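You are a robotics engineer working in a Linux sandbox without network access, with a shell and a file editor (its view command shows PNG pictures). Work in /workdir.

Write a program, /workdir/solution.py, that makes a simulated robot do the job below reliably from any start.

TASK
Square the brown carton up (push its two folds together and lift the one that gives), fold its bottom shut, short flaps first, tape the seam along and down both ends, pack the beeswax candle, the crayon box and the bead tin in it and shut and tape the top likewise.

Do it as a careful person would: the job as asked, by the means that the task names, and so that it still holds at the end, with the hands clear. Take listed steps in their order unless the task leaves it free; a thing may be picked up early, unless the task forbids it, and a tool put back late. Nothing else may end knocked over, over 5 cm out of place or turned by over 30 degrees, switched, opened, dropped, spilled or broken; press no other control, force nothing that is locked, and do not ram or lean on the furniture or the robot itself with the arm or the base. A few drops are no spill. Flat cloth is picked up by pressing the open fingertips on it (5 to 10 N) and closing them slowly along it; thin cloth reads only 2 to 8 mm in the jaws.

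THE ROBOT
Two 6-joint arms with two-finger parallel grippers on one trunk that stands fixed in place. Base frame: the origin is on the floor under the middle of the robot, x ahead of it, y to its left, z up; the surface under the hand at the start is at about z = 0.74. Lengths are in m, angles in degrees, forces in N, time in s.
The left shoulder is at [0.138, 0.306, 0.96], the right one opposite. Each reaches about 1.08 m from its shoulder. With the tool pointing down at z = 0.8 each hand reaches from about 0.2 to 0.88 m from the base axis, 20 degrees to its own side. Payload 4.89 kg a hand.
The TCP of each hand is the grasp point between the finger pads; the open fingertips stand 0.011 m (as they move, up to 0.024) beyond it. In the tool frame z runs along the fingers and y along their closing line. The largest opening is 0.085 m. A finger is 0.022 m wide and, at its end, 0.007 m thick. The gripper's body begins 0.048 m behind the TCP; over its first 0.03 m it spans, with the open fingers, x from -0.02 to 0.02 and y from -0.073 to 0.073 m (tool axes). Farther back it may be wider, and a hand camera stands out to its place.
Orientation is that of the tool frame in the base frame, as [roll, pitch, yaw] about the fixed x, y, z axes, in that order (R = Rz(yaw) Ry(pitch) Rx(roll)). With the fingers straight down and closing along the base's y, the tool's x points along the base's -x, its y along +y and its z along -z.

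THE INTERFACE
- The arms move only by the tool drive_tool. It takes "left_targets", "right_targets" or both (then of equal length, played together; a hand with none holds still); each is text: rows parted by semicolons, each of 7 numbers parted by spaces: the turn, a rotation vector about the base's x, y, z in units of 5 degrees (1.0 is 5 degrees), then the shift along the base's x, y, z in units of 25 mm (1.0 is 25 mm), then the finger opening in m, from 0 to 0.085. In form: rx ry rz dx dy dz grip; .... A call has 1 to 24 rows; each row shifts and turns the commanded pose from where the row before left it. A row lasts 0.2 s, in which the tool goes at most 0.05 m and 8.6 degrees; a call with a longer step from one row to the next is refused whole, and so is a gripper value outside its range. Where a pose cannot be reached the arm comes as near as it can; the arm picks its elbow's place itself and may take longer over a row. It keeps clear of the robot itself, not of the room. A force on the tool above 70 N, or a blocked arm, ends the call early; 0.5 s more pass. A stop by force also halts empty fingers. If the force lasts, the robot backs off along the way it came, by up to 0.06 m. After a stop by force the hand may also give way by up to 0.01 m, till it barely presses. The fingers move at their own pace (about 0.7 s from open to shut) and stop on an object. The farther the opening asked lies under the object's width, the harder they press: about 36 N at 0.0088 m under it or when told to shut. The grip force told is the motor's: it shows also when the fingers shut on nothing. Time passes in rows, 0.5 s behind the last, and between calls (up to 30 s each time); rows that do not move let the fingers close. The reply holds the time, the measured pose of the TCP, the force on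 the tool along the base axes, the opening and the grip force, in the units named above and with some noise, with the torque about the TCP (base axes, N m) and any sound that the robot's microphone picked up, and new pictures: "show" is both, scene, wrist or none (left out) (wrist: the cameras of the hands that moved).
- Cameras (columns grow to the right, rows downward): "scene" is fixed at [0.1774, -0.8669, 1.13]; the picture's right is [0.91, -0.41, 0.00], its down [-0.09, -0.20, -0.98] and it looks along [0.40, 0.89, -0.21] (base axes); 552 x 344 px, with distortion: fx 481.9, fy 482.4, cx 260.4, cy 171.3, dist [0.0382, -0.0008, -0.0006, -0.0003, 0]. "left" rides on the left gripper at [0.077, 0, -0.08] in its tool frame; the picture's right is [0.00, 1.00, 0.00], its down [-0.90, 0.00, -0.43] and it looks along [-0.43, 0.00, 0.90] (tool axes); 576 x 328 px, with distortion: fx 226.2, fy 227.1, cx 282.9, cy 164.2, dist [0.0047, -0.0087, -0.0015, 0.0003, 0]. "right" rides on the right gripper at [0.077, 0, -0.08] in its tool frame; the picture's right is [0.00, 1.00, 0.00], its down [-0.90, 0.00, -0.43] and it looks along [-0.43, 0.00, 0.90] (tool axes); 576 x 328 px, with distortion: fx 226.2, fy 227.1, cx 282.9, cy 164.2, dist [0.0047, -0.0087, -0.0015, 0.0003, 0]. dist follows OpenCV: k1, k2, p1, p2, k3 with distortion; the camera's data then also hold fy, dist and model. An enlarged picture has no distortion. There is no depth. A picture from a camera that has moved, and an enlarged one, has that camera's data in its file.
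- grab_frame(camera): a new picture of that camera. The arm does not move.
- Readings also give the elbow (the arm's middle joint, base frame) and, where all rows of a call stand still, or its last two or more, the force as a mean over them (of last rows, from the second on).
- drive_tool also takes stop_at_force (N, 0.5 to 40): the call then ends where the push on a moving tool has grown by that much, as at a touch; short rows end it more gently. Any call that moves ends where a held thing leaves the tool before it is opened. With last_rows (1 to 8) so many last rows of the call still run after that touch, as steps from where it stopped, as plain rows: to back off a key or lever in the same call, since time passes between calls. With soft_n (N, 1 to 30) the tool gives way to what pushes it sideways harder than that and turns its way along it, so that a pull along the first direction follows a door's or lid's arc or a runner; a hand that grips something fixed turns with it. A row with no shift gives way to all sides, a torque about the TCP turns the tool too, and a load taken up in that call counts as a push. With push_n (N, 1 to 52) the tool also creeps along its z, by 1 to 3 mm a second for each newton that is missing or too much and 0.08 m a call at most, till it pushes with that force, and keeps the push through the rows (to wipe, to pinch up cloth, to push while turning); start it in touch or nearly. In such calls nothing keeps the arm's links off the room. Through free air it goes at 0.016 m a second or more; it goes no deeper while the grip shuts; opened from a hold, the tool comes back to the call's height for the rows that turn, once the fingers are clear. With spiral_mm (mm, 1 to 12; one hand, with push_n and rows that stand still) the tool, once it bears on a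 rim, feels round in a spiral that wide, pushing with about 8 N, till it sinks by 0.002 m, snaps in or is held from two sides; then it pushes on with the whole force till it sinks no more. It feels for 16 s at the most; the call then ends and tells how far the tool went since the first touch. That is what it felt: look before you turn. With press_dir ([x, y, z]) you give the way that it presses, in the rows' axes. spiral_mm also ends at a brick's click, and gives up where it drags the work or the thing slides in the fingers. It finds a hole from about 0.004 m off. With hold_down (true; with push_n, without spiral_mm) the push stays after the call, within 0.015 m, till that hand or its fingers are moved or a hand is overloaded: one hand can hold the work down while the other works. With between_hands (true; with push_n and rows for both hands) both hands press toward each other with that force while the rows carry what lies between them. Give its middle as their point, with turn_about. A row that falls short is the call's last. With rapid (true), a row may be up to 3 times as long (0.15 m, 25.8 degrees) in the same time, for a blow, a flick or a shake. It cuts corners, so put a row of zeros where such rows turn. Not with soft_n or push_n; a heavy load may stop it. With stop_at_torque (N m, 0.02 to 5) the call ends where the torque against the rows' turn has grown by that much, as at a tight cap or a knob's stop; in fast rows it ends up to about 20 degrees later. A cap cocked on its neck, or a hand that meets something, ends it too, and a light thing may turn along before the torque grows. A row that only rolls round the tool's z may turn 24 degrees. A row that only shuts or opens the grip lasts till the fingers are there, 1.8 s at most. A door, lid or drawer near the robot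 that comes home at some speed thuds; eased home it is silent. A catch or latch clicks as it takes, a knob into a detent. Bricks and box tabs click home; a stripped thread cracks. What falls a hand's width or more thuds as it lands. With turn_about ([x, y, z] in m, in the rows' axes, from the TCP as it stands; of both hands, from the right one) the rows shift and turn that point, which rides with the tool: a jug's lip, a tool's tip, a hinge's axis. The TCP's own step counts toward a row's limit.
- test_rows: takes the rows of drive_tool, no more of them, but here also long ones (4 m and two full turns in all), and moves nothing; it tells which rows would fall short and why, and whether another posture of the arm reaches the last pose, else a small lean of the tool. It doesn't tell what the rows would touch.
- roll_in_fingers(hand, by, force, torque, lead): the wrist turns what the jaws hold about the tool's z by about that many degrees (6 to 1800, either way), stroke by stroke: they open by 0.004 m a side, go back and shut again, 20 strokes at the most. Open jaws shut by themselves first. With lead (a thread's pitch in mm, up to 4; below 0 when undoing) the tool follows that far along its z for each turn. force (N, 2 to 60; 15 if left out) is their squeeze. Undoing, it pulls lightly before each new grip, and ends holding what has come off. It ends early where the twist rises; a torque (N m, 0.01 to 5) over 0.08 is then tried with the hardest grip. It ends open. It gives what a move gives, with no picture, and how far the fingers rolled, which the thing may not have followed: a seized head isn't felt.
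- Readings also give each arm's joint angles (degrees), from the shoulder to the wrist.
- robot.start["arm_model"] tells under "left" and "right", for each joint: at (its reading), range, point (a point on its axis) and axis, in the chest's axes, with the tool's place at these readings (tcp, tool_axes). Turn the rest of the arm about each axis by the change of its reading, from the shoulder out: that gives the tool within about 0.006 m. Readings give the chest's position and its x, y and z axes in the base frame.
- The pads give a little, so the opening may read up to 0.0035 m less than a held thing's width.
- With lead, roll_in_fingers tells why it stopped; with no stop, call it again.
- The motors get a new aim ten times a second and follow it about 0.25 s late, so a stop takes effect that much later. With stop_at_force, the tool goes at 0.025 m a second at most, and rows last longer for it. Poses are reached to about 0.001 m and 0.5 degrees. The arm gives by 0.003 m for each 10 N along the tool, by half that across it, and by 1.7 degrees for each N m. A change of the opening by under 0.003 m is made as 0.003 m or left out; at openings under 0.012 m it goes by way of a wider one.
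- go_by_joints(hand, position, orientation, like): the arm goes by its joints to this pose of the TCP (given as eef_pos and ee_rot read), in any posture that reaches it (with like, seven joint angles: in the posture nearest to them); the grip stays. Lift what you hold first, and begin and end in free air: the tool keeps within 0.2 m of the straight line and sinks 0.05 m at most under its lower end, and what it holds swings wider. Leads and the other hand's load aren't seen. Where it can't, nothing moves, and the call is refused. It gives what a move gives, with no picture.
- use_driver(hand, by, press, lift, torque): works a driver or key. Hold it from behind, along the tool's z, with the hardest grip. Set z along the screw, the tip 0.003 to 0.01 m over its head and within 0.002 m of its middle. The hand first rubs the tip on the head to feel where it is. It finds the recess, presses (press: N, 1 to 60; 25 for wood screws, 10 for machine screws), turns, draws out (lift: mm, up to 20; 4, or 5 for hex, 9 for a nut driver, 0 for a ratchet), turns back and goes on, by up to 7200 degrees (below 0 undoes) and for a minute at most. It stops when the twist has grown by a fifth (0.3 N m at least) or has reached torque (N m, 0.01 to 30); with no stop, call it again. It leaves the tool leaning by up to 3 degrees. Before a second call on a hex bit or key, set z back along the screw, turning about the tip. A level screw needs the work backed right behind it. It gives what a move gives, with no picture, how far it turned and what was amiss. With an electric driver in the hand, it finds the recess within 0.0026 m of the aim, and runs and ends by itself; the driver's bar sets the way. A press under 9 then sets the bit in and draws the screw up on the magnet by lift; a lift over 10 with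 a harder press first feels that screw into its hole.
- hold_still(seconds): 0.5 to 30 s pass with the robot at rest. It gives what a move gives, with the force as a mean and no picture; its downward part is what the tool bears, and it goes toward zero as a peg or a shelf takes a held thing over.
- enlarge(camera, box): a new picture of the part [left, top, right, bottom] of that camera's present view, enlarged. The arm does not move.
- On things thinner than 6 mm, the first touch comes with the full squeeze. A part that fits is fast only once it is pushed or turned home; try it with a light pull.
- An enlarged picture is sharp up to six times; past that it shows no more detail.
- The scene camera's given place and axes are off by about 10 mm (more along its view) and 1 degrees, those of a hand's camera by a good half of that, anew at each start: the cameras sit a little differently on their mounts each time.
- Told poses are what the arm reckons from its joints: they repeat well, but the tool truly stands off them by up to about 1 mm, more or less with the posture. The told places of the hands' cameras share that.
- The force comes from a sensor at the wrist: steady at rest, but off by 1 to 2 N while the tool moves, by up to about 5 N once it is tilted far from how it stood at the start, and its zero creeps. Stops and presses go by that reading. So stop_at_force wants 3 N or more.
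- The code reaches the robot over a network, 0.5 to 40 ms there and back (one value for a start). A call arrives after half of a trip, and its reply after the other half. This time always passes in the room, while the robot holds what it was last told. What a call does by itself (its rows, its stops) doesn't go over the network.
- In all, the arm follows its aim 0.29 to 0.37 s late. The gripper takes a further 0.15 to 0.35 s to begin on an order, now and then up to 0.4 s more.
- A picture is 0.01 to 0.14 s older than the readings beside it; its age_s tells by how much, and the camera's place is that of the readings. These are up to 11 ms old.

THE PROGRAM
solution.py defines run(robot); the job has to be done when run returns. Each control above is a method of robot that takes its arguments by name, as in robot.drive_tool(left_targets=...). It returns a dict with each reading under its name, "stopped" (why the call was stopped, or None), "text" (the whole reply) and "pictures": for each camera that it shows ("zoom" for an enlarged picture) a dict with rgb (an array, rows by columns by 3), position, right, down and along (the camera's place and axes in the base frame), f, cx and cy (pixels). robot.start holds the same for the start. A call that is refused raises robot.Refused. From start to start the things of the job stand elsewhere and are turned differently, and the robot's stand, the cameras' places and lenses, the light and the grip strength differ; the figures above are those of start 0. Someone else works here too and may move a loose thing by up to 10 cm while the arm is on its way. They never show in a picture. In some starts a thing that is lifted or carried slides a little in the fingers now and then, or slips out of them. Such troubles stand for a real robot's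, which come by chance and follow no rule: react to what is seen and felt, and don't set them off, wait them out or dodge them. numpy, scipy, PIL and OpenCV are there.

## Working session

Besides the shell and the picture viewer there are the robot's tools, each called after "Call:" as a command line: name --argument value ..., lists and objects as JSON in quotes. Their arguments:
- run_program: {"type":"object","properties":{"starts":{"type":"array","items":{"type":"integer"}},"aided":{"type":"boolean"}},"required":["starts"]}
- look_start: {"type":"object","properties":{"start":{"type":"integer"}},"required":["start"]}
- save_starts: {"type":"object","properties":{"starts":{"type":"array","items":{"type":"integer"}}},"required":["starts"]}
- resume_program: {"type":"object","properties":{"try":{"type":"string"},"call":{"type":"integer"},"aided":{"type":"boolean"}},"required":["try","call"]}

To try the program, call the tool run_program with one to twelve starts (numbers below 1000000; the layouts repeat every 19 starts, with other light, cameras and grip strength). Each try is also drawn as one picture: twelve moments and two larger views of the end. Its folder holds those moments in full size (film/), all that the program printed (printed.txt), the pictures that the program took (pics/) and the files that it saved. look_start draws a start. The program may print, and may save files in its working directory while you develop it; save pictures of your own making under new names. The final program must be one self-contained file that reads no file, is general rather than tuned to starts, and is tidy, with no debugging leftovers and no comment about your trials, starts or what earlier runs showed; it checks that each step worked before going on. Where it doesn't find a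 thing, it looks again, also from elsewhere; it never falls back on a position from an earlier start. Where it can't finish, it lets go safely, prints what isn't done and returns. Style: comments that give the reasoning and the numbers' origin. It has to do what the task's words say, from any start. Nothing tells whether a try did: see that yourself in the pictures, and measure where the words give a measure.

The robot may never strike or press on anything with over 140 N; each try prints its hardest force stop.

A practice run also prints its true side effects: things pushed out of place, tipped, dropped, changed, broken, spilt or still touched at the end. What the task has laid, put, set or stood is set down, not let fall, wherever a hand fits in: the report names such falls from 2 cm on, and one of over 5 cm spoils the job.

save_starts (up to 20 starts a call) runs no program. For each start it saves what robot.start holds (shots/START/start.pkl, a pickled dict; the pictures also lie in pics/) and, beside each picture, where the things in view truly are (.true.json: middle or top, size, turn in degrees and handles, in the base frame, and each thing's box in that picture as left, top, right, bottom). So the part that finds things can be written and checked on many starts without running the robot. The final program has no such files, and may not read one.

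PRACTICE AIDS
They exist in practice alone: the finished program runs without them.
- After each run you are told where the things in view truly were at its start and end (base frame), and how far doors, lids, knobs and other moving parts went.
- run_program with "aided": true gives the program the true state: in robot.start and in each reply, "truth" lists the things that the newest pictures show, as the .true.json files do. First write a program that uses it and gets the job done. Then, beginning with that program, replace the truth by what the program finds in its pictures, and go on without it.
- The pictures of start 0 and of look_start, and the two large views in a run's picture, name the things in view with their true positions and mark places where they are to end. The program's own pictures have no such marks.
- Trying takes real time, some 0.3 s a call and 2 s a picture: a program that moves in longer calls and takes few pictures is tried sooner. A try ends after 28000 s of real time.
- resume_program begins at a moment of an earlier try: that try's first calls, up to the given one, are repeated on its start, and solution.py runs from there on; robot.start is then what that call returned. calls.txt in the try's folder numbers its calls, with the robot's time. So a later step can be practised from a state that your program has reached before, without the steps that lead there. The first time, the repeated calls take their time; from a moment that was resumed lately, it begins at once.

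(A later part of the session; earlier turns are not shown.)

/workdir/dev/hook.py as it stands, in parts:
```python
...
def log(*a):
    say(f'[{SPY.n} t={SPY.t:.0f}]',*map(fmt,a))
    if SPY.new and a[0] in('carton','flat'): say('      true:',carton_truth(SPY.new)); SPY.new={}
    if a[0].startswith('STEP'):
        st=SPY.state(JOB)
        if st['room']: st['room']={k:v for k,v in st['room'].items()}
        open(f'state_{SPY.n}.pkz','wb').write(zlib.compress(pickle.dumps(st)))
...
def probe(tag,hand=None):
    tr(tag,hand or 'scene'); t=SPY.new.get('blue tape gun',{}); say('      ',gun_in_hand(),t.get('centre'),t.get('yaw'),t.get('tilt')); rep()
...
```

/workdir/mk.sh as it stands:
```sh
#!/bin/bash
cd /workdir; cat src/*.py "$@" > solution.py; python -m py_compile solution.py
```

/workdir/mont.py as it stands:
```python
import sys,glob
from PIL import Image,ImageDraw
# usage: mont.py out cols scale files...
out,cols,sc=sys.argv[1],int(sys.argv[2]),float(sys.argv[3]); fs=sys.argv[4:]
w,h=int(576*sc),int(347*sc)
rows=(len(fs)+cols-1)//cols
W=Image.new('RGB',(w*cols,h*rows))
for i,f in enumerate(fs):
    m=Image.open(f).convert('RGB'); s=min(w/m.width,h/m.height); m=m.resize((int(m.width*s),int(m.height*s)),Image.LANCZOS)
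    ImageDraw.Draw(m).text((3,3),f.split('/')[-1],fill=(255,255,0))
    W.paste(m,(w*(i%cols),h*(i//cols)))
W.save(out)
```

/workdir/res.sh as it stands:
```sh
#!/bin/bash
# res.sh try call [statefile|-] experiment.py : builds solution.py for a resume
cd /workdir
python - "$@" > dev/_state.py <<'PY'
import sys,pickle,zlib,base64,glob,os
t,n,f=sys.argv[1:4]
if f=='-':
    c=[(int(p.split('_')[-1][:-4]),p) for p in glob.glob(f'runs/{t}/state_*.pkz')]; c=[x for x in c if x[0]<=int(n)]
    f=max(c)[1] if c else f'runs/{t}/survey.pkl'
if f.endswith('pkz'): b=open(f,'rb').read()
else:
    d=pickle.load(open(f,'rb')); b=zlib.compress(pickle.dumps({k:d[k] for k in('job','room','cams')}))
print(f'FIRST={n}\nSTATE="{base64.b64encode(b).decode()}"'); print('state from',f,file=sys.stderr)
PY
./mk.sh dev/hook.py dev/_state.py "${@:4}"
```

```bash
cd /workdir; for s in 19 23 27 31 32 34; do echo "== $s"; grep -E "MISHAP|heard: (thud|crack|snap)|left the tool|out of reach|force" runs/043_start$s/log.txt | cut -c1-150 | head -24; done
```

```text
== 19
    27 stopped in row 6 (left hand): the held thing left the tool; the commanded pose is now the measured o
    29 stopped in row 5 (left hand): the held thing left the tool; the commanded pose is now the measured o
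    41 stopped in row 3 (left hand): the held thing left the tool; the commanded pose is now the measured o
    87 stopped in row 3 (left hand): the held thing left the tool; the commanded pose is now the measured o
    105 heard: snap
    113 stopped in row 10 (right hand): the force on the tool changed by as much as was asked; the commanded
    156 stopped in row 11 (left hand): the force on the tool changed by as much as was asked; the commanded 
    177 stopped in row 11 (left hand): the force on the tool changed by as much as was asked; the commanded 
    197 stopped in row 10 (left hand): the force on the tool changed by as much as was asked; the commanded 
    242 heard: snap, rip, rip
    246 stopped in row 3 (left hand): the held thing left the tool; the commanded pose is now the measured o
    266 heard: snap
    274 stopped in row 10 (right hand): the force on the tool changed by as much as was asked; the commanded
== 23
    86 stopped in row 4 (left hand): the held thing left the tool; the commanded pose is now the measured o
    109 heard: snap
    117 stopped in row 10 (right hand): the force on the tool changed by as much as was asked; the commanded
    160 stopped in row 11 (left hand): the force on the tool changed by as much as was asked; the commanded 
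    180 stopped in row 11 (left hand): the force on the tool changed by as much as was asked; the commanded 
    200 stopped in row 11 (left hand): the force on the tool changed by as much as was asked; the commanded 
    251 stopped in row 3 (left hand): the held thing left the tool; the commanded pose is now the measured o
[271 t=501] MISHAP tape the top a hand does not meet the carton where it was seen
    276 heard: snap
    278 stopped in row 10 (right hand): the force on the tool changed by as much as was asked; the commanded
    299 stopped in row 10 (right hand): the held thing left the tool; the commanded pose is now the measured
[300 t=551] MISHAP put the gun back after taping the top the tape gun has slipped out of the fingers
    309 right hand out of reach, approached as far as the arm can: row 8 (row 8: joint 3 at its end (1 is at the shoulder); short by 0.012 m and 4.0 d
    310 right hand out of reach, approached as far as the arm can: row 1 (row 1: joint 3 at its end (1 is at the shoulder); short by 0.01 m and 3.0 de
    311 right hand out of reach, approached as far as the arm can: row 1 (row 1: joint 3 at its end (1 is at the shoulder); short by 0.008 m and 2.0 d
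[311 t=568] MISHAP put the gun back after taping the top the right hand does not reach its goal
    312 right hand out of reach, approached as far as the arm can: row 1 (row 1: joint 3 at its end (1 is at the shoulder); short by 0.007 m and 0.0 d
    317 right hand out of reach, approached as far as the arm can: row 9 (row 9: joint 3 at its end (1 is at the shoulder); short by 0.011 m and 3.0 d
    318 right hand out of reach, approached as far as the arm can: row 1 (row 1: joint 3 at its end (1 is at the shoulder); short by 0.009 m and 2.0 d
    319 right hand out of reach, approached as far as the arm can: row 1 (row 1: joint 3 at its end (1 is at the shoulder); short by 0.008 m and 2.0 d
[319 t=577] MISHAP put the gun back after taping the top the right hand does not reach its goal
    320 right hand out of reach, approached as far as the arm can: row 1 (row 1: joint 3 at its end (1 is at the shoulder); short by 0.007 m and 0.0 d
    325 right hand out of reach, approached as far as the arm can: row 9 (row 9: joint 3 at its end (1 is at the shoulder); short by 0.011 m and 3.0 d
    326 right hand out of reach, approached as far as the arm can: row 1 (row 1: joint 3 at its end (1 is at the shoulder); short by 0.007 m and 2.0 d
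== 27
    39 stopped in row 10 (left hand): the held thing left the tool; the commanded pose is now the measured 
    83 stopped in row 10 (right hand): the held thing left the tool; the commanded pose is now the measured
[84 t=156] MISHAP tape the bottom the tape gun has slipped out of the fingers
    106 left hand out of reach, approached as far as the arm can: row 7 (row 7: the arm would meet the other arm; short by 0.019 m and 5.0 degrees)
    107 left hand out of reach, approached as far as the arm can: row 1 (row 1: the arm would meet the other arm; short by 0.022 m and 6.0 degrees)
    108 left hand out of reach, approached as far as the arm can: row 1 (row 1: the arm would meet the other arm; short by 0.022 m and 6.0 degrees)
[108 t=194] MISHAP tape the bottom the left hand does not reach its goal
    109 left hand out of reach, approached as far as the arm can: row 1 (row 1: the arm would meet the other arm; short by 0.012 m and 0.0 degrees)
    115 stopped in row 10 (right hand): the force on the tool changed by as much as was asked; the commanded
[129 t=238] MISHAP tape the bottom the tape gun is not where it was seen
    160 stopped in row 4 (left hand): the held thing left the tool; the commanded pose is now the measured o
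    182 heard: snap
    190 stopped in row 10 (right hand): the force on the tool changed by as much as was asked; the commanded
    216 stopped in row 3 (left hand): the held thing left the tool; the commanded pose is now the measured o
    232 stopped in row 11 (right hand): the force on the tool changed by as much as was asked; the commanded
    252 stopped in row 11 (right hand): the force on the tool changed by as much as was asked; the commanded
    272 stopped in row 10 (right hand): the force on the tool changed by as much as was asked; the commanded
    287 stopped in row 11 (right hand): the force on the tool changed by as much as was asked; the commanded
    336 stopped in row 4 (left hand): the held thing left the tool; the commanded pose is now the measured o
    360 right hand out of reach, approached as far as the arm can: row 4 (row 4: the arm would meet the robot's body; short by 0.009 m and 0.0 degrees
[360 t=682] MISHAP tape the top the right hand does not reach its goal
    363 heard: snap
    367 stopped in row 10 (right hand): the force on the tool changed by as much as was asked; the commanded
    385 stopped in row 4 (right hand): the held thing left the tool; the commanded pose is now the measured 
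== 31
    38 stopped in row 5 (left hand): the held thing left the tool; the commanded pose is now the measured o
    97 stopped in row 4 (left hand): the held thing left the tool; the commanded pose is now the measured o
    118 heard: snap
    126 stopped in row 10 (right hand): the force on the tool changed by as much as was asked; the commanded
    168 stopped in row 11 (left hand): the force on the tool changed by as much as was asked; the commanded 
    188 stopped in row 11 (left hand): the force on the tool changed by as much as was asked; the commanded 
    208 stopped in row 11 (left hand): the force on the tool changed by as much as was asked; the commanded 
    259 stopped in row 4 (left hand): the held thing left the tool; the commanded pose is now the measured o
    278 heard: snap
    286 stopped in row 10 (right hand): the force on the tool changed by as much as was asked; the commanded
== 32
    40 stopped in row 6 (left hand): the held thing left the tool; the commanded pose is now the measured o
    97 stopped in row 4 (left hand): the held thing left the tool; the commanded pose is now the measured o
    118 heard: snap
    126 stopped in row 10 (right hand): the force on the tool changed by as much as was asked; the commanded
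    166 stopped in row 6 (left hand): the held thing left the tool; the commanded pose is now the measured o
[167 t=311] MISHAP pack the beeswax candle the beeswax candle has slipped out of the fingers
    187 stopped in row 10 (left hand): the force on the tool changed by as much as was asked; the commanded 
    202 stopped in row 11 (left hand): the force on the tool changed by as much as was asked; the commanded 
    222 stopped in row 10 (left hand): the force on the tool changed by as much as was asked; the commanded 
    237 stopped in row 11 (right hand): the force on the tool changed by as much as was asked; the commanded
    257 stopped in row 10 (left hand): the force on the tool changed by as much as was asked; the commanded 
    263 left hand out of reach, approached as far as the arm can: row 24 (row 24: joint 3 at its end (1 is at the shoulder); short by 0.003 m and 7.0 
    264 left hand out of reach, approached as far as the arm can: row 2 (row 2: joint 3 at its end (1 is at the shoulder); short by 0.003 m and 4.0 de
    265 left hand out of reach, approached as far as the arm can: row 2 (row 2: joint 3 at its end (1 is at the shoulder); short by 0.005 m and 6.0 de
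[265 t=494] MISHAP pack the bead tin the left hand does not reach its goal
    266 left hand out of reach, approached as far as the arm can: row 1 (row 1: joint 3 at its end (1 is at the shoulder); short by 0.007 m and 0.0 de
    273 left hand out of reach, approached as far as the arm can: row 20 (row 20: joint 3 at its end (1 is at the shoulder); short by 0.009 m and 4.0 
    274 left hand out of reach, approached as far as the arm can: row 1 (row 1: joint 3 at its end (1 is at the shoulder); short by 0.007 m and 3.0 de
    275 left hand out of reach, approached as far as the arm can: row 1 (row 1: joint 3 at its end (1 is at the shoulder); short by 0.006 m and 2.0 de
[275 t=511] MISHAP pack the bead tin the left hand does not reach its goal
    276 left hand out of reach, approached as far as the arm can: row 1 (row 1: joint 3 at its end (1 is at the shoulder); short by 0.007 m and 0.0 de
    283 left hand out of reach, approached as far as the arm can: row 20 (row 20: joint 3 at its end (1 is at the shoulder); short by 0.008 m and 3.0 
    284 left hand out of reach, approached as far as the arm can: row 1 (row 1: joint 3 at its end (1 is at the shoulder); short by 0.006 m and 3.0 de
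    285 left hand out of reach, approached as far as the arm can: row 1 (row 1: joint 3 at its end (1 is at the shoulder); short by 0.006 m and 2.0 de
== 34
    38 stopped in row 10 (left hand): the held thing left the tool; the commanded pose is now the measured 
    40 stopped in row 5 (left hand): the held thing left the tool; the commanded pose is now the measured o
    52 stopped in row 3 (left hand): the held thing left the tool; the commanded pose is now the measured o
    99 stopped in row 4 (left hand): the held thing left the tool; the commanded pose is now the measured o
    118 heard: snap
    126 stopped in row 10 (right hand): the force on the tool changed by as much as was asked; the commanded
    140 stopped in row 3 (left hand): the held thing left the tool; the commanded pose is now the measured o
    154 stopped in row 3 (left hand): the held thing left the tool; the commanded pose is now the measured o
    171 stopped in row 11 (left hand): the force on the tool changed by as much as was asked; the commanded 
    191 stopped in row 11 (left hand): the force on the tool changed by as much as was asked; the commanded 
    211 stopped in row 11 (left hand): the force on the tool changed by as much as was asked; the commanded 
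    261 stopped in row 4 (left hand): the held thing left the tool; the commanded pose is now the measured o
    280 heard: snap
    288 stopped in row 10 (right hand): the force on the tool changed by as much as was asked; the commanded
```

View /workdir/runs/043_start19/film.png

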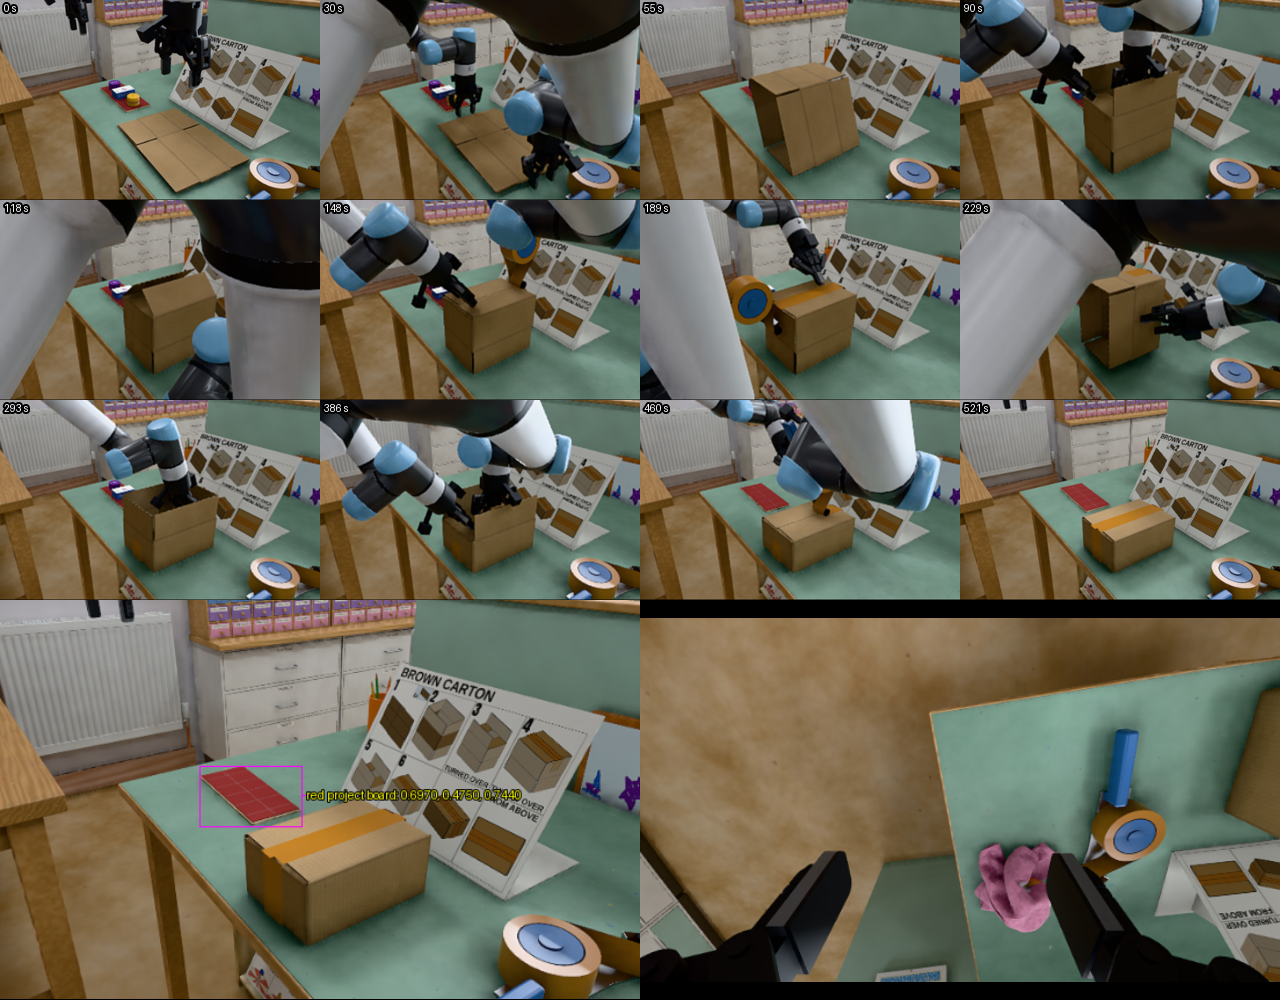

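```bash
cd /workdir && grep -vE "true:|^ +gun c|^ +None|^\[[0-9]+ t=[0-9]+\]  \|l|stopped in" runs/043_start19/log.txt | cut -c1-150 | sed -n 1,140p
```

```text
[14 t=17] measure flat carton [0.6756, 0.0902, -94.7098] [-0.0013, -0.0009, 0.2902] 0.982
[14 t=17] measure tape gun [0.7087, -0.2026, -1.1108] [0.0019, 0.0013, 4.8892] 0.9468
[14 t=17] measure beeswax candle [0.6948, 0.3879, -4.4349, 0.0068] [0.0029, 0.0018, -4.4349, -0.0012] 1.0
[14 t=17] measure crayon box [0.6983, 0.4758, -2.379, 0.0073] [0.0014, -0.0003, -2.379, -0.0007] 1.0
[14 t=17] measure bead tin [0.7028, 0.5645, -12.2676, 0.0077] [0.006, 0.0034, -12.2676, -0.0003] 1.0
[14 t=17] site ease 1.1547 55 [0.6456, 0.0902, 0.0]
[14 t=17] STEP square the carton
[17 t=24] measure flat carton [0.675, 0.0909, -94.4307] [-0.0006, 0.0007, 0.2791] 0.9967
[17 t=24] flat [0.675, 0.0909, -94.4307]
[17 t=24] drag [0.675, 0.0909, -4.4307] [0.6456, 0.0902, 0.0] 0.9316 1.6311
[20 t=27] measure flat carton [0.6739, 0.0915, -94.6093] [-0.0011, 0.0006, -0.1786] 0.8457
[23 t=32] squeeze [20.3931, 21.7201]
[24 t=35] squeeze [12.7007, 14.2109]
[33 t=55] carton squared [0.6494, 0.0772, 0.3847, 20.0882] 0.8413
[33 t=55] STEP stand it bottom up
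[33 t=55] slope 45
[36 t=60] carton squared [0.6495, 0.0769, -0.9827, 21.4085] 0.7275
[38 t=66] squeeze [9.5978, 10.2937]
[47 t=80] carton bottom open [0.6465, 0.09, 0.8113, 1.0371, -0.6222, -1.2069, -0.1443, -0.1898] 0.7765
[47 t=80] carton squared [0.6583, 0.0899, 0.257, 7.7141] 0.5348
[47 t=80] STEP fold the bottom
[50 t=83] carton bottom open [0.6476, 0.0896, 0.6668, 0.6767, -0.729, -0.4931, -4.0317, 2.7035] 0.7516
[59 t=106] folded [[1.2, -1.6, 8.7], [-1.4, 2.0, 8.0]]
[62 t=108] carton bottom open [0.6422, 0.0898, 0.2194, 1.4892, -12.8084, 8.8877, 1.2965, 8.5485] 0.5207
[62 t=108] carton bottom folded [0.642, 0.0889, 0.8044, 2.0262, 47.2363, 46.6858, 87.0101, 86.6941] 0.779
[62 t=108] STEP tape the bottom
[65 t=113] measure tape gun [0.7077, -0.2016, -1.0654] [-0.001, 0.001, 0.0454] 0.8442
[68 t=118] gripped tape gun 0.022
[70 t=122] STEP gun
[73 t=123] carton bottom folded [0.6425, 0.0877, 0.3861, 1.0174, 45.1498, 44.8064, 87.0029, 87.0028] 0.7984
[76 t=129] flaps pressed 12.6 90 40 25 -90
[81 t=138] bear 5 {'right': 3} {'right': 2.5028}
[82 t=139] bear 5 {'right': 5.5028} {'right': 0.092}
    83 heard: rip, rip
[83 t=142] far wall 4.9979
    84 heard: rip
[85 t=149] bear 6 {'right': 6} {'right': -0.9}
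    86 heard: rip, rip
[86 t=152] on top 6.6
    91 heard: rip, rip, rip
[93 t=170] bear 13 {'left': 10} {'left': 6.4}
[94 t=171] bear 13 {'left': 16.4} {'left': -2.9}
[95 t=172] bear 13 {'left': 13.5} {'left': -0.9}
[96 t=174] bear 6 {'right': 5.1} {'right': -1.0}
    97 heard: rip, rip, rip
[97 t=180] top end 6.8
    99 heard: rip
[99 t=185] bear 6 {'right': 8} {'right': 0.2028}
    100 heard: rip
[101 t=188] bear 6 {'right': 8.2028} {'right': 0.2022}
    102 heard: rip
[103 t=191] bear 6 {'right': 8.405} {'right': 1.1947}
    105 heard: snap
[108 t=199] carton bottom shut [0.6433, 0.087, 2.5241, 1.3134, 89.9239, 90.0642, 90.0029, 89.9866] 0.8672
[108 t=199] carton bottom folded [0.643, 0.0872, 2.5223, 0.9573, 51.6734, 50.3784, 86.921, 86.9025] 0.8326
[110 t=201] tape view [0.6433, 0.087, 2.5241]
[110 t=201] STEP put the gun back after taping the bottom
[114 t=210] lowered True [-0.0012, 0.0004, -0.0014]
[119 t=217] locate tape gun [[[0.7137, -0.2026, 0.0], 0.9747], [[0.7137, -0.1976, 18.0], 0.6329]]
[119 t=217] measure tape gun [0.7109, -0.2033, -1.8004] [-0.0028, -0.0006, -1.8004] 0.975
[119 t=217] STEP turn it on its end
[119 t=217] slope 45
[122 t=222] carton bottom shut [0.6421, 0.0899, 2.8172, 4.3354, 89.2946, 88.8031, 90.0, 89.9906] 0.6622
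[124 t=226] squeeze [8.2229, 8.317]
[132 t=240] carton bottom shut [0.6361, 0.0946, 0.2653, 1.3399, 89.9999, 90.028, 90.0059, 90.0229] 0.3676
[132 t=240] carton on its end [0.6478, 0.0955, -1.0319, -2.8944] 0.7582
[132 t=240] STEP stand it upright
[132 t=240] slope 45
[135 t=245] carton on its end [0.6421, 0.0958, -0.6394, -2.4934] 0.6744
[137 t=249] squeeze [8.5824, 8.0663]
[145 t=263] carton top open [0.6452, 0.0901, -1.511, -2.316, 0.539, -1.1283, 0.1663, -1.2973] 0.7514
[145 t=263] carton on its end [0.6578, 0.0911, 0.2103, 5.1555] 0.5269
[145 t=263] STEP pack the beeswax candle
[145 t=263] grasp beeswax candle [[3.1556, 'left', 20, np.int64(90)], [-2.2822, 'right', 20, np.int64(60)]]
[145 t=263] grasp beeswax candle [[3.1556, 'left', 20, np.int64(90)], [-2.2822, 'right', 20, np.int64(60)]]
[149 t=272] measure beeswax candle [0.6938, 0.3888, -4.4011, 0.0065] [-0.001, 0.0009, 0.0338, -0.0003] 1.0
[152 t=279] gripped beeswax candle 0.0496
[157 t=290] lowered True [0.0014, 0.0012, -0.0004]
[162 t=296] measure beeswax candle [0.727, 0.0883, 11.7639, 0.0047] [0.0038, 0.0003, 13.2749, -0.0028] 0.8135
[165 t=299] carton top open [0.6458, 0.0902, -1.4536, -2.2735, 0.7551, -1.1801, 0.173, -0.958] 0.7565
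[165 t=299] STEP pack the crayon box
[165 t=299] grasp crayon box [[0.9364, 'left', -15, np.int64(180)], [-6.1989, 'right', -15, np.int64(180)]]
[165 t=299] grasp crayon box [[0.9364, 'left', -15, np.int64(180)], [-6.1989, 'right', -15, np.int64(180)]]
[170 t=311] measure crayon box [0.6974, 0.4753, -2.4577, 0.0081] [-0.0009, -0.0005, -0.0787, 0.0007] 1.0
[173 t=318] gripped crayon box 0.0491
[178 t=331] lowered True [-0.0008, 0.0003, 0.0006]
[183 t=338] measure crayon box [0.5846, 0.092, -1.0286, 0.0096] [-0.0012, 0.0003, 0.425, 0.0021] 1.0
[186 t=341] carton top open [0.6458, 0.0902, -1.5362, -2.3175, 0.7305, -1.2224, 0.1175, -1.0773] 0.7572
[186 t=341] STEP pack the bead tin
[186 t=341] grasp bead tin [[5.0427, 'left', 0, np.int64(-50)], [-11.389, 'right', 0, np.int64(-180)]]
[186 t=341] grasp bead tin [[5.0427, 'left', 0, np.int64(-50)], [-11.389, 'right', 0, np.int64(-180)]]
[190 t=350] measure bead tin [0.7032, 0.5619, -11.4197, 0.0038] [0.0004, -0.0026, 0.8479, -0.0039] 1.0
[193 t=357] gripped bead tin 0.0532
[198 t=367] lowered True [-0.0, 0.0001, -0.0003]
[203 t=373] measure bead tin [0.6615, 0.0899, 6.7466, 0.0053] [-0.0008, 0.0001, 8.2828, -0.0022] 1.0
[206 t=377] carton top open [0.6456, 0.0901, -1.5126, -2.3197, 0.8651, -1.3112, 0.0587, -1.3962] 0.7549
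[206 t=377] STEP fold the top
[209 t=380] carton top open [0.6478, 0.0896, -1.7777, -2.9851, 0.9025, -0.0339, -1.1129, 3.3851] 0.7047
[218 t=404] folded [[1.9, -0.2, 7.4], [1.9, 2.6, 6.8]]
[221 t=406] carton top open [0.6422, 0.0911, 0.0986, -2.1565, -5.4036, -3.7018, 1.3181, -12.9607] 0.4656
[221 t=406] carton top folded [0.6419, 0.0909, -0.2886, -2.2093, 50.202, 43.8081, 86.982, 86.9846] 0.9547
[221 t=406] STEP tape the top
[224 t=411] measure tape gun [0.7101, -0.2019, -1.8188] [-0.0009, 0.0013, -0.0184] 0.8442
[227 t=417] gripped tape gun 0.022
[229 t=421] STEP gun
[232 t=422] carton top folded [0.6425, 0.0905, -0.3907, -2.5972, 50.9849, 43.7469, 86.931, 86.9907] 0.9468
[235 t=428] flaps pressed 12.3 90 40 38 -90
[240 t=437] bear 5 {'right': 3} {'right': 1.9987}
    241 heard: rip
[241 t=438] bear 5 {'right': 4.9987} {'right': 0.5022}
    242 heard: snap, rip, rip
[242 t=441] far wall 4.9006
    243 heard: rip
[244 t=448] bear 6 {'right': 6} {'right': -0.7}
    245 heard: rip, rip
[245 t=451] on top 7.1
    250 heard: rip, rip
[252 t=468] bear 13 {'left': 10} {'left': 5.9}
[253 t=469] bear 13 {'left': 15.9} {'left': -4.2}
[254 t=471] bear 13 {'left': 11.7} {'left': 2.2}
[255 t=472] bear 13 {'left': 13.9} {'left': -1.9}
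    256 heard: rip
[256 t=474] bear 6 {'right': 5.3} {'right': -2.0}
[257 t=475] bear 6 {'right': 3.3} {'right': -1.1}
    258 heard: rip, rip
[258 t=479] top end 5.5
    260 heard: rip
[260 t=485] bear 6 {'right': 8} {'right': -0.2067}
    261 heard: rip
[262 t=488] bear 6 {'right': 7.7933} {'right': 0.6988}
    263 heard: rip, snap, rip
[264 t=491] bear 6 {'right': 8.4921} {'right': -0.2005}
    266 heard: snap
[269 t=498] carton top folded [0.6423, 0.0904, -0.3438, -3.833, 54.1274, 47.1594, 86.9903, 86.9824] 0.8575
[269 t=498] carton top shut [0.6433, 0.0902, -0.3675, -3.0393, 90.0, 89.7279, 90.0063, 89.977] 0.9664
[271 t=500] tape view [0.6433, 0.0902, -0.3675]
[271 t=500] STEP put the gun back after taping the top
[275 t=510] lowered True [0.0, -0.0002, -0.0007]
[280 t=517] locate tape gun [[[0.7137, -0.2026, 0.0], 0.9833], [[0.7137, -0.2026, 18.0], 0.6382]]
[280 t=517] measure tape gun [0.7132, -0.2041, -1.9363] [-0.0005, -0.0014, -1.9363] 0.9875
```

```bash
cd /workdir && cat > lg.sh <<'E'
#!/bin/bash
# lg.sh run from to : log lines of calls from..to
awk -v a=$2 -v b=$3 '{ if (match($0,/^ *\[?[0-9]+/)) { s=substr($0,RSTART,RLENGTH); gsub(/[^0-9]/,"",s); n=s+0 } if (n>=a && n<=b) print }' runs/$1/log.txt | sed -e 's/np.int64//g; s/; the commanded.*//; s/, approached as far as the arm can//' | cut -c1-${4:-170}
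E
chmod +x lg.sh; ./lg.sh 043_start23 226 308 | grep -v "true: "
```

```text
[227 t=410] measure tape gun [0.6794, -0.2765, -0.9018] [-0.0074, 0.0009, -0.3415] 0.6194
[230 t=416] gripped tape gun 0.0221
[232 t=420] STEP gun
       gun c=[10.2  0.2  2. ] handle=[-83.  -17.1   1.4] roller_z=2.9 [0.689, -0.276, 1.035] -1.0 5
[233 t=420]  |l p=0.5520,0.1820,1.1486 e=-1.3,-0.7,1.1 a=0.3 F=0.2,1.4,-0.4 w=85.1 |r p=0.6267,-0.2928,1.0394 e=-0.5,0.4,-0.6 a=0.1 F=1.7,0.0,-5.3 w=22.1
[235 t=421] carton top folded [0.6384, 0.0591, -0.3117, -0.6994, 48.0986, 43.6262, 86.9182, 86.864] 0.9644
[238 t=429] flaps pressed 13.0 100 40 38 -90
       gun c=[11.   0.5  2.2] handle=[-82.7 -16.8   1.7] roller_z=3.0 [0.786, 0.057, 1.046] -3.0 89
[240 t=433]  |l p=0.5470,0.0592,0.8634 e=-1.1,-0.4,7.0 a=0.6 F=1.3,0.7,10.4 w=70.8 |r p=0.7523,0.0596,1.1022 e=-0.6,1.1,0.4 a=0.2 F=1.2,1.3,-3.7 w=22.1
       gun c=[10.7 -0.1  2.6] handle=[-82.6 -17.6   1.6] roller_z=4.0 [0.846, 0.056, 0.908] -177.0 90
[242 t=436]  |l p=0.5469,0.0593,0.8634 e=-1.2,-0.3,7.0 a=0.6 F=0.5,1.3,11.1 w=70.8 |r p=0.8398,0.0586,0.9728 e=-0.1,0.6,0.5 a=0.1 F=0.8,1.3,-3.8 w=22.1
[243 t=439] bear 5 {'right': 3} {'right': 2.4946}
    244 heard: rip
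[244 t=440] bear 5 {'right': 5.4946} {'right': 0.1963}
    245 heard: rip, snap, rip, rip
[245 t=443] far wall 5.4026
    246 heard: rip
[248 t=452] bear 6 {'right': 6} {'right': 2.3}
[249 t=453] bear 6 {'right': 8.3} {'right': 1.1}
    250 heard: rip
[250 t=456] on top 13.8
    251 stopped in row 3 (left hand): the held thing left the tool
    255 heard: rip, rip
[257 t=474] bear 13 {'left': 10} {'left': 4.1}
[258 t=475] bear 13 {'left': 14.1} {'left': -0.8}
[259 t=477] bear 6 {'right': 9.4} {'right': -7.6}
[260 t=479] bear 6 {'right': 1.8} {'right': -3.2}
[261 t=480] bear 6 {'right': -1.4} {'right': -0.8}
    262 heard: rip, rip
[262 t=484] top end 6.0
    263 heard: rip
[264 t=490] bear 6 {'right': 8} {'right': 10.307}
    265 heard: rip
[265 t=492] bear 6 {'right': 18.0} {'right': 10.8086}
[266 t=493] bear 6 {'right': 28.0} {'right': 10.5092}
[267 t=495] bear 6 {'right': 38.0} {'right': 11.3075}
    268 heard: rip
[268 t=496] bear 6 {'right': 48.0} {'right': 12.1081}
[269 t=498] bear 6 {'right': 58.0} {'right': 12.2081}
[270 t=500] bear 6 {'right': 68.0} {'right': 11.9086}
[271 t=501] bear 6 {'right': 78.0} {'right': 12.0064}
[271 t=501] MISHAP tape the top a hand does not meet the carton where it was seen
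    276 heard: snap
    278 stopped in row 10 (right hand): the force on the tool changed by as much as was asked
[279 t=518] lowered True [0.0004, -0.0004, -0.0024]
[285 t=526] carton top folded [0.638, 0.0616, 0.9199, 0.0706, 78.6981, 77.3446, 86.5239, 86.6252] 0.8797
[285 t=526] carton top shut [0.6388, 0.0615, 0.9343, -0.2661, 90.0849, 89.9095, 90.0034, 90.0077] 0.9348
[287 t=528] tape view [0.6388, 0.0615, 0.9343]
[287 t=528] STEP put the gun back after taping the top
[290 t=533] measure tape gun [0.6854, -0.2761, -0.4587] [0.0059, 0.0004, 0.443] 0.8152
[293 t=538] gripped tape gun 0.0221
       gun c=[  51.4   -2.8 -109. ] handle=[  1.7 -17.7 -29. ] roller_z=-229.0 [0.724, -0.28, 0.959] -173.0 99
[297 t=546]  |l p=0.4488,0.1418,1.0402 e=0.1,0.2,0.7 a=0.2 F=0.7,1.6,-1.8 w=85.1 |r p=0.7176,-0.2946,1.1091 e=-0.9,-0.2,-0.9 a=0.1 F=0.6,0.8,-5.6 w=22.1
    299 stopped in row 10 (right hand): the held thing left the tool
[300 t=551] MISHAP put the gun back after taping the top the tape gun has slipped out of the fingers
[306 t=559] locate tape gun [[[0.8414, -0.2312, -102.0], 0.0169], [[0.8514, -0.2312, -78.0], 0.6284]]
[306 t=559] measure tape gun [0.8231, -0.2107, -103.1778] [-0.0283, 0.0205, -25.1778] 0.7881
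[308 t=562] locate tape gun [[[0.8381, -0.2257, -108.0], 0.0418], [[0.8431, -0.2307, -90.0], 0.6197]]
[308 t=562] measure tape gun [0.8163, -0.2227, -104.4075] [-0.0267, 0.008, -14.4075] 0.6562
```

```bash
cd /workdir && cat > dev/e26.py <<'E'
def main(job):
    job.arms.aim['right']=(*job.arms.aim['right'][:2],0.0)
    probe('now','right'); probe('now','left'); probe('now')
    SPY.enlarge(camera='scene',box=[180,110,420,260])
E
./res.sh 043_start23 263 - dev/e26.py; ./lg.sh 043_start19 255 265 | grep -v "true: "
```

```text
[255 t=472] bear 13 {'left': 13.9} {'left': -1.9}
    256 heard: rip
[256 t=474] bear 6 {'right': 5.3} {'right': -2.0}
[257 t=475] bear 6 {'right': 3.3} {'right': -1.1}
    258 heard: rip, rip
[258 t=479] top end 5.5
    260 heard: rip
[260 t=485] bear 6 {'right': 8} {'right': -0.2067}
    261 heard: rip
[262 t=488] bear 6 {'right': 7.7933} {'right': 0.6988}
    263 heard: rip, snap, rip
[264 t=491] bear 6 {'right': 8.4921} {'right': -0.2005}
       gun c=[ 2.9 -2.4  0.6] handle=[-91.4 -17.1   1.9] roller_z=-1.2 [0.441, 0.091, 0.912] 1.0 91
[265 t=491]  |l p=0.7033,0.1326,0.8683 e=0.6,0.6,5.1 a=0.6 F=-0.5,-0.3,14.1 w=0.0 |r p=0.3891,0.0918,0.9355 e=-2.4,-0.4,0.5 a=1.8 F=-10.2,1.8,-3.4 w=22.4state from runs/043_start23/state_232.pkz
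```

Call:
resume_program --try "043_start23" --call 263 --aided true

```text
start 23: the program ran to its end; ended at 488 s after 4 calls; force stops 0; side effects: parcel front top is still touched; parcel gun is still touched; picture: runs/044_start23/film.png
truly, at the start (base frame, m): brown carton middle [0.709, 0.089, 0.742], turned -104.0 degrees; beeswax candle middle [0.56, 0.315, 0.765], turned -50.0 degrees; brown carton inside top [0.666, 0.1, 0.818], turned -104.0 degrees; crayon box middle [0.627, 0.371, 0.763], turned -50.0 degrees; bead tin middle [0.695, 0.428, 0.763], turned -50.0 degrees; brown carton back bottom flap middle [0.585, -0.034, 0.751], turned to 0.0 degrees (shut 90.0, open 0.0); brown carton back wall middle [0.671, -0.056, 0.751], turned to 178.0 degrees (shut 90.0, open 0.0); red project board middle [0.627, 0.371, 0.744], turned -50.0 degrees; brown carton back top flap middle [0.758, -0.079, 0.751], turned to 0.0 degrees (shut 90.0, open 0.0); brown carton front bottom flap middle [0.623, 0.111, 0.742], turned to 0.0 degrees (shut 90.0, open 0.0); blue tape gun middle [0.677, -0.279, 0.769], turned 0.0 degrees; brown carton left bottom flap middle [0.635, 0.144, 0.748], turned to 0.0 degrees (shut 90.0, open 0.0); brown carton left wall middle [0.717, 0.123, 0.748], turned to 2.0 degrees (shut 90.0, open 0.0); brown carton front top flap middle [0.795, 0.067, 0.742], turned to 0.0 degrees (shut 90.0, open 0.0); brown carton left top flap middle [0.8, 0.102, 0.748], turned to 0.0 degrees (shut 90.0, open 0.0)
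truly, at the end (base frame, m): brown carton middle [0.637, 0.135, 0.792], turned 0.0 degrees; brown carton front top flap middle [0.637, 0.097, 0.843], turned to 90.3 degrees (shut 90.0, open 0.0); blue tape gun middle [0.431, 0.058, 0.971], turned -1.0 degrees; brown carton right wall middle [0.749, 0.058, 0.792], turned to 89.7 degrees (shut 90.0, open 0.0); brown carton back top flap middle [0.637, 0.02, 0.843], turned to 90.2 degrees (shut 90.0, open 0.0); brown carton front bottom flap middle [0.637, 0.097, 0.742], turned to 90.0 degrees (shut 90.0, open 0.0); brown carton left top flap middle [0.563, 0.059, 0.839], turned to 90.0 degrees (shut 90.0, open 0.0); brown carton back wall middle [0.637, -0.018, 0.792], turned to 90.3 degrees (shut 90.0, open 0.0); brown carton left wall middle [0.525, 0.059, 0.792], turned to 89.7 degrees (shut 90.0, open 0.0); leaflet middle [0.995, 0.099, 0.873], turned -111.0 degrees; red project board middle [0.627, 0.371, 0.744], turned -50.0 degrees
truly, parts that move: brown carton back bottom flap turns from 90 (shut) to 0 (open) degrees: 0 at the start, 0 to 90.2 on the way, 90 at the end; brown carton back wall turns from 90 (shut) to 0 (open) degrees: 178 at the start, 45 to 178 on the way, 90.3 at the end; brown carton back top flap turns from 90 (shut) to 0 (open) degrees: 0 at the start, 0 to 90.3 on the way, 90.2 at the end; brown carton front bottom flap turns from 90 (shut) to 0 (open) degrees: 0 at the start, 0 to 90.3 on the way, 90 at the end; brown carton left bottom flap turns from 90 (shut) to 0 (open) degrees: 0 at the start, 0 to 96.2 on the way, 89.7 at the end; brown carton left wall turns from 90 (shut) to 0 (open) degrees: 2 at the start, 2 to 135.1 on the way, 89.7 at the end; brown carton front top flap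 turns from 90 (shut) to 0 (open) degrees: 0 at the start, -1.1 to 90.3 on the way, 90.3 at the end; brown carton left top flap turns from 90 (shut) to 0 (open) degrees: 0 at the start, 0 to 98.9 on the way, 90 at the end
```

```bash
cd /workdir && cat runs/044_start23/log.txt | grep -v "true: "; for s in 19 23 27 31 32 34; do echo == $s; grep "gun c=" runs/043_start$s/log.txt | cut -c8-70; done; python mont.py m.png 2 1.0 runs/044_start23/pics/*.png
```

```text
    263 heard: rip
       gun c=[10.1  3.5  2.6] handle=[-82.1 -18.8   1.2] roller_z=4.6 [0.431, 0.058, 0.971] -1.0 87
[264 t=488]  |l p=0.6988,0.1006,0.8686 e=0.0,0.0,0.0 a=0.0 F=-2.5,3.0,13.7 w=0.0 |r p=0.3677,0.0597,0.9883 e=0.0,0.0,0.0 a=0.0 F=-4.2,2.0,16.4 w=23.5
       gun c=[10.1  3.5  2.6] handle=[-82.1 -18.8   1.2] roller_z=4.6 [0.431, 0.058, 0.971] -1.0 87
[265 t=488]  |l p=0.6988,0.1006,0.8686 e=0.0,0.0,0.0 a=0.0 F=-2.5,3.0,13.7 w=0.0 |r p=0.3677,0.0597,0.9883 e=0.0,0.0,0.0 a=0.0 F=-4.2,2.0,16.4 w=23.5
       gun c=[10.1  3.5  2.6] handle=[-82.1 -18.8   1.2] roller_z=4.6 [0.431, 0.058, 0.971] -1.0 87
[266 t=488]  |l p=0.6988,0.1006,0.8686 e=0.0,0.0,0.0 a=0.0 F=-2.5,3.0,13.7 w=0.0 |r p=0.3677,0.0597,0.9883 e=0.0,0.0,0.0 a=0.0 F=-4.2,2.0,16.4 w=23.5
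== 19
gun c=[1.8 0.3 0.5] handle=[-91.6 -17.5   2.3] roller_z=-2.1 [0
gun c=[ 1.6 -0.9  0.2] handle=[-91.8 -17.5   2.5] roller_z=-3.2
gun c=[ 2.4 -0.5 -0.4] handle=[-91.6 -17.7   1.8] roller_z=-3.6
gun c=[ 1.4 -1.4  1.6] handle=[-92.2 -17.1   1.9] roller_z=1.3 
gun c=[ 1.9  0.8 -0.9] handle=[-91.5 -17.    2.3] roller_z=-5.7
gun c=[ 3.1 -0.5 -0.4] handle=[-91.  -18.2   2.5] roller_z=-4.8
gun c=[ 3.  -0.4 -0.8] handle=[-91.  -18.2   2.3] roller_z=-5.5
gun c=[ 2.9 -2.4  0.6] handle=[-91.4 -17.1   1.9] roller_z=-1.2
== 23
gun c=[10.4 -0.6  1.9] handle=[-83.6 -17.   -1.3] roller_z=6.7 
gun c=[10.1  0.1  2. ] handle=[-83.  -17.8  -1.2] roller_z=6.7 
gun c=[10.1 -0.3  1.6] handle=[-83.4 -17.6  -0.5] roller_z=4.8 
gun c=[ 2.3 15.7  2.3] handle=[-83.4 -26.3  -3. ] roller_z=10.2
gun c=[10.2  0.2  2. ] handle=[-83.  -17.1   1.4] roller_z=2.9 
gun c=[11.   0.5  2.2] handle=[-82.7 -16.8   1.7] roller_z=3.0 
gun c=[10.7 -0.1  2.6] handle=[-82.6 -17.6   1.6] roller_z=4.0 
gun c=[  51.4   -2.8 -109. ] handle=[  1.7 -17.7 -29. ] roller_
== 27
gun c=[ 53.9  -2.3 -94.9] handle=[ -2.1 -18.1 -19.1] roller_z=-
gun c=[-2.4 -0.6  0.6] handle=[-95.4 -18.    3.7] roller_z=-4.1
gun c=[-2.   0.6  2.3] handle=[-95.5 -16.9   3.3] roller_z=0.9 
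gun c=[-2.  -0.5  1.4] handle=[-95.7 -17.4   2.6] roller_z=-0.5
gun c=[-2.3 -0.3  0.4] handle=[-95.4 -17.9   2.6] roller_z=-2.9
gun c=[-0.9 -2.   3.4] handle=[-95.2 -15.2   1. ] roller_z=7.0 
gun c=[-3.5  0.2 -2.4] handle=[-96.5 -17.7   3.5] roller_z=-11.
gun c=[-3.4 -0.  -3.2] handle=[-96.7 -17.    2.1] roller_z=-11.
gun c=[-3.2 -0.  -2.8] handle=[-96.2 -18.1   2.6] roller_z=-10.
gun c=[-1.  -3.7  1.3] handle=[-95.5 -14.4   1.2] roller_z=1.5 
== 31
gun c=[-3.3 -0.2  0.1] handle=[-96.9 -16.9   2.1] roller_z=-3.0
gun c=[-3.3  0.2  0.1] handle=[-96.1 -17.3   2.1] roller_z=-2.9
gun c=[-3.  -0.5 -0.5] handle=[-96.4 -17.4   2.7] roller_z=-5.4
gun c=[-2.6 -0.2  0. ] handle=[-96.1 -16.7   1.9] roller_z=-2.7
gun c=[-3.8  0.4 -0.9] handle=[-97.1 -17.2   2. ] roller_z=-5.3
gun c=[-3.4  0.2 -0.7] handle=[-97.1 -17.    1.9] roller_z=-4.5
gun c=[-3.   0.1 -1.2] handle=[-97.4 -17.4   1.9] roller_z=-5.8
gun c=[-3.6 -0.6 -0.2] handle=[-96.1 -17.3   1.7] roller_z=-3.0
== 32
gun c=[ 2.  -0.3  0.7] handle=[-91.  -17.5   2.9] roller_z=-2.5
gun c=[ 2.5 -0.   0.6] handle=[-91.2 -17.3   2.6] roller_z=-2.4
gun c=[ 2.2 -0.1  0.7] handle=[-90.8 -17.9   2.8] roller_z=-2.4
gun c=[ 3.3 -4.1  4.2] handle=[-90.6 -15.5   1.3] roller_z=8.5 
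== 34
gun c=[-0.9  0.9 -0.4] handle=[-93.3 -16.8   3.2] roller_z=-5.9
gun c=[-0.1 -0.2 -2.4] handle=[-94.1 -17.9   2.3] roller_z=-9.4
gun c=[-0.4 -0.4 -2. ] handle=[-93.7 -18.2   2.7] roller_z=-9.1
gun c=[ 0.1 -2.4  1.2] handle=[-94.2 -16.    0.7] roller_z=1.9 
gun c=[-0.2  0.2 -0.3] handle=[-93.8 -16.6   2.9] roller_z=-4.9
gun c=[ 0.1 -0.3 -0.8] handle=[-93.7 -17.6   2.1] roller_z=-5.3
gun c=[ 0.6  0.  -1.3] handle=[-92.8 -17.6   2.3] roller_z=-6.6
gun c=[ 0.5 -2.9  1.2] handle=[-93.7 -16.3   0.9] roller_z=1.8 
```

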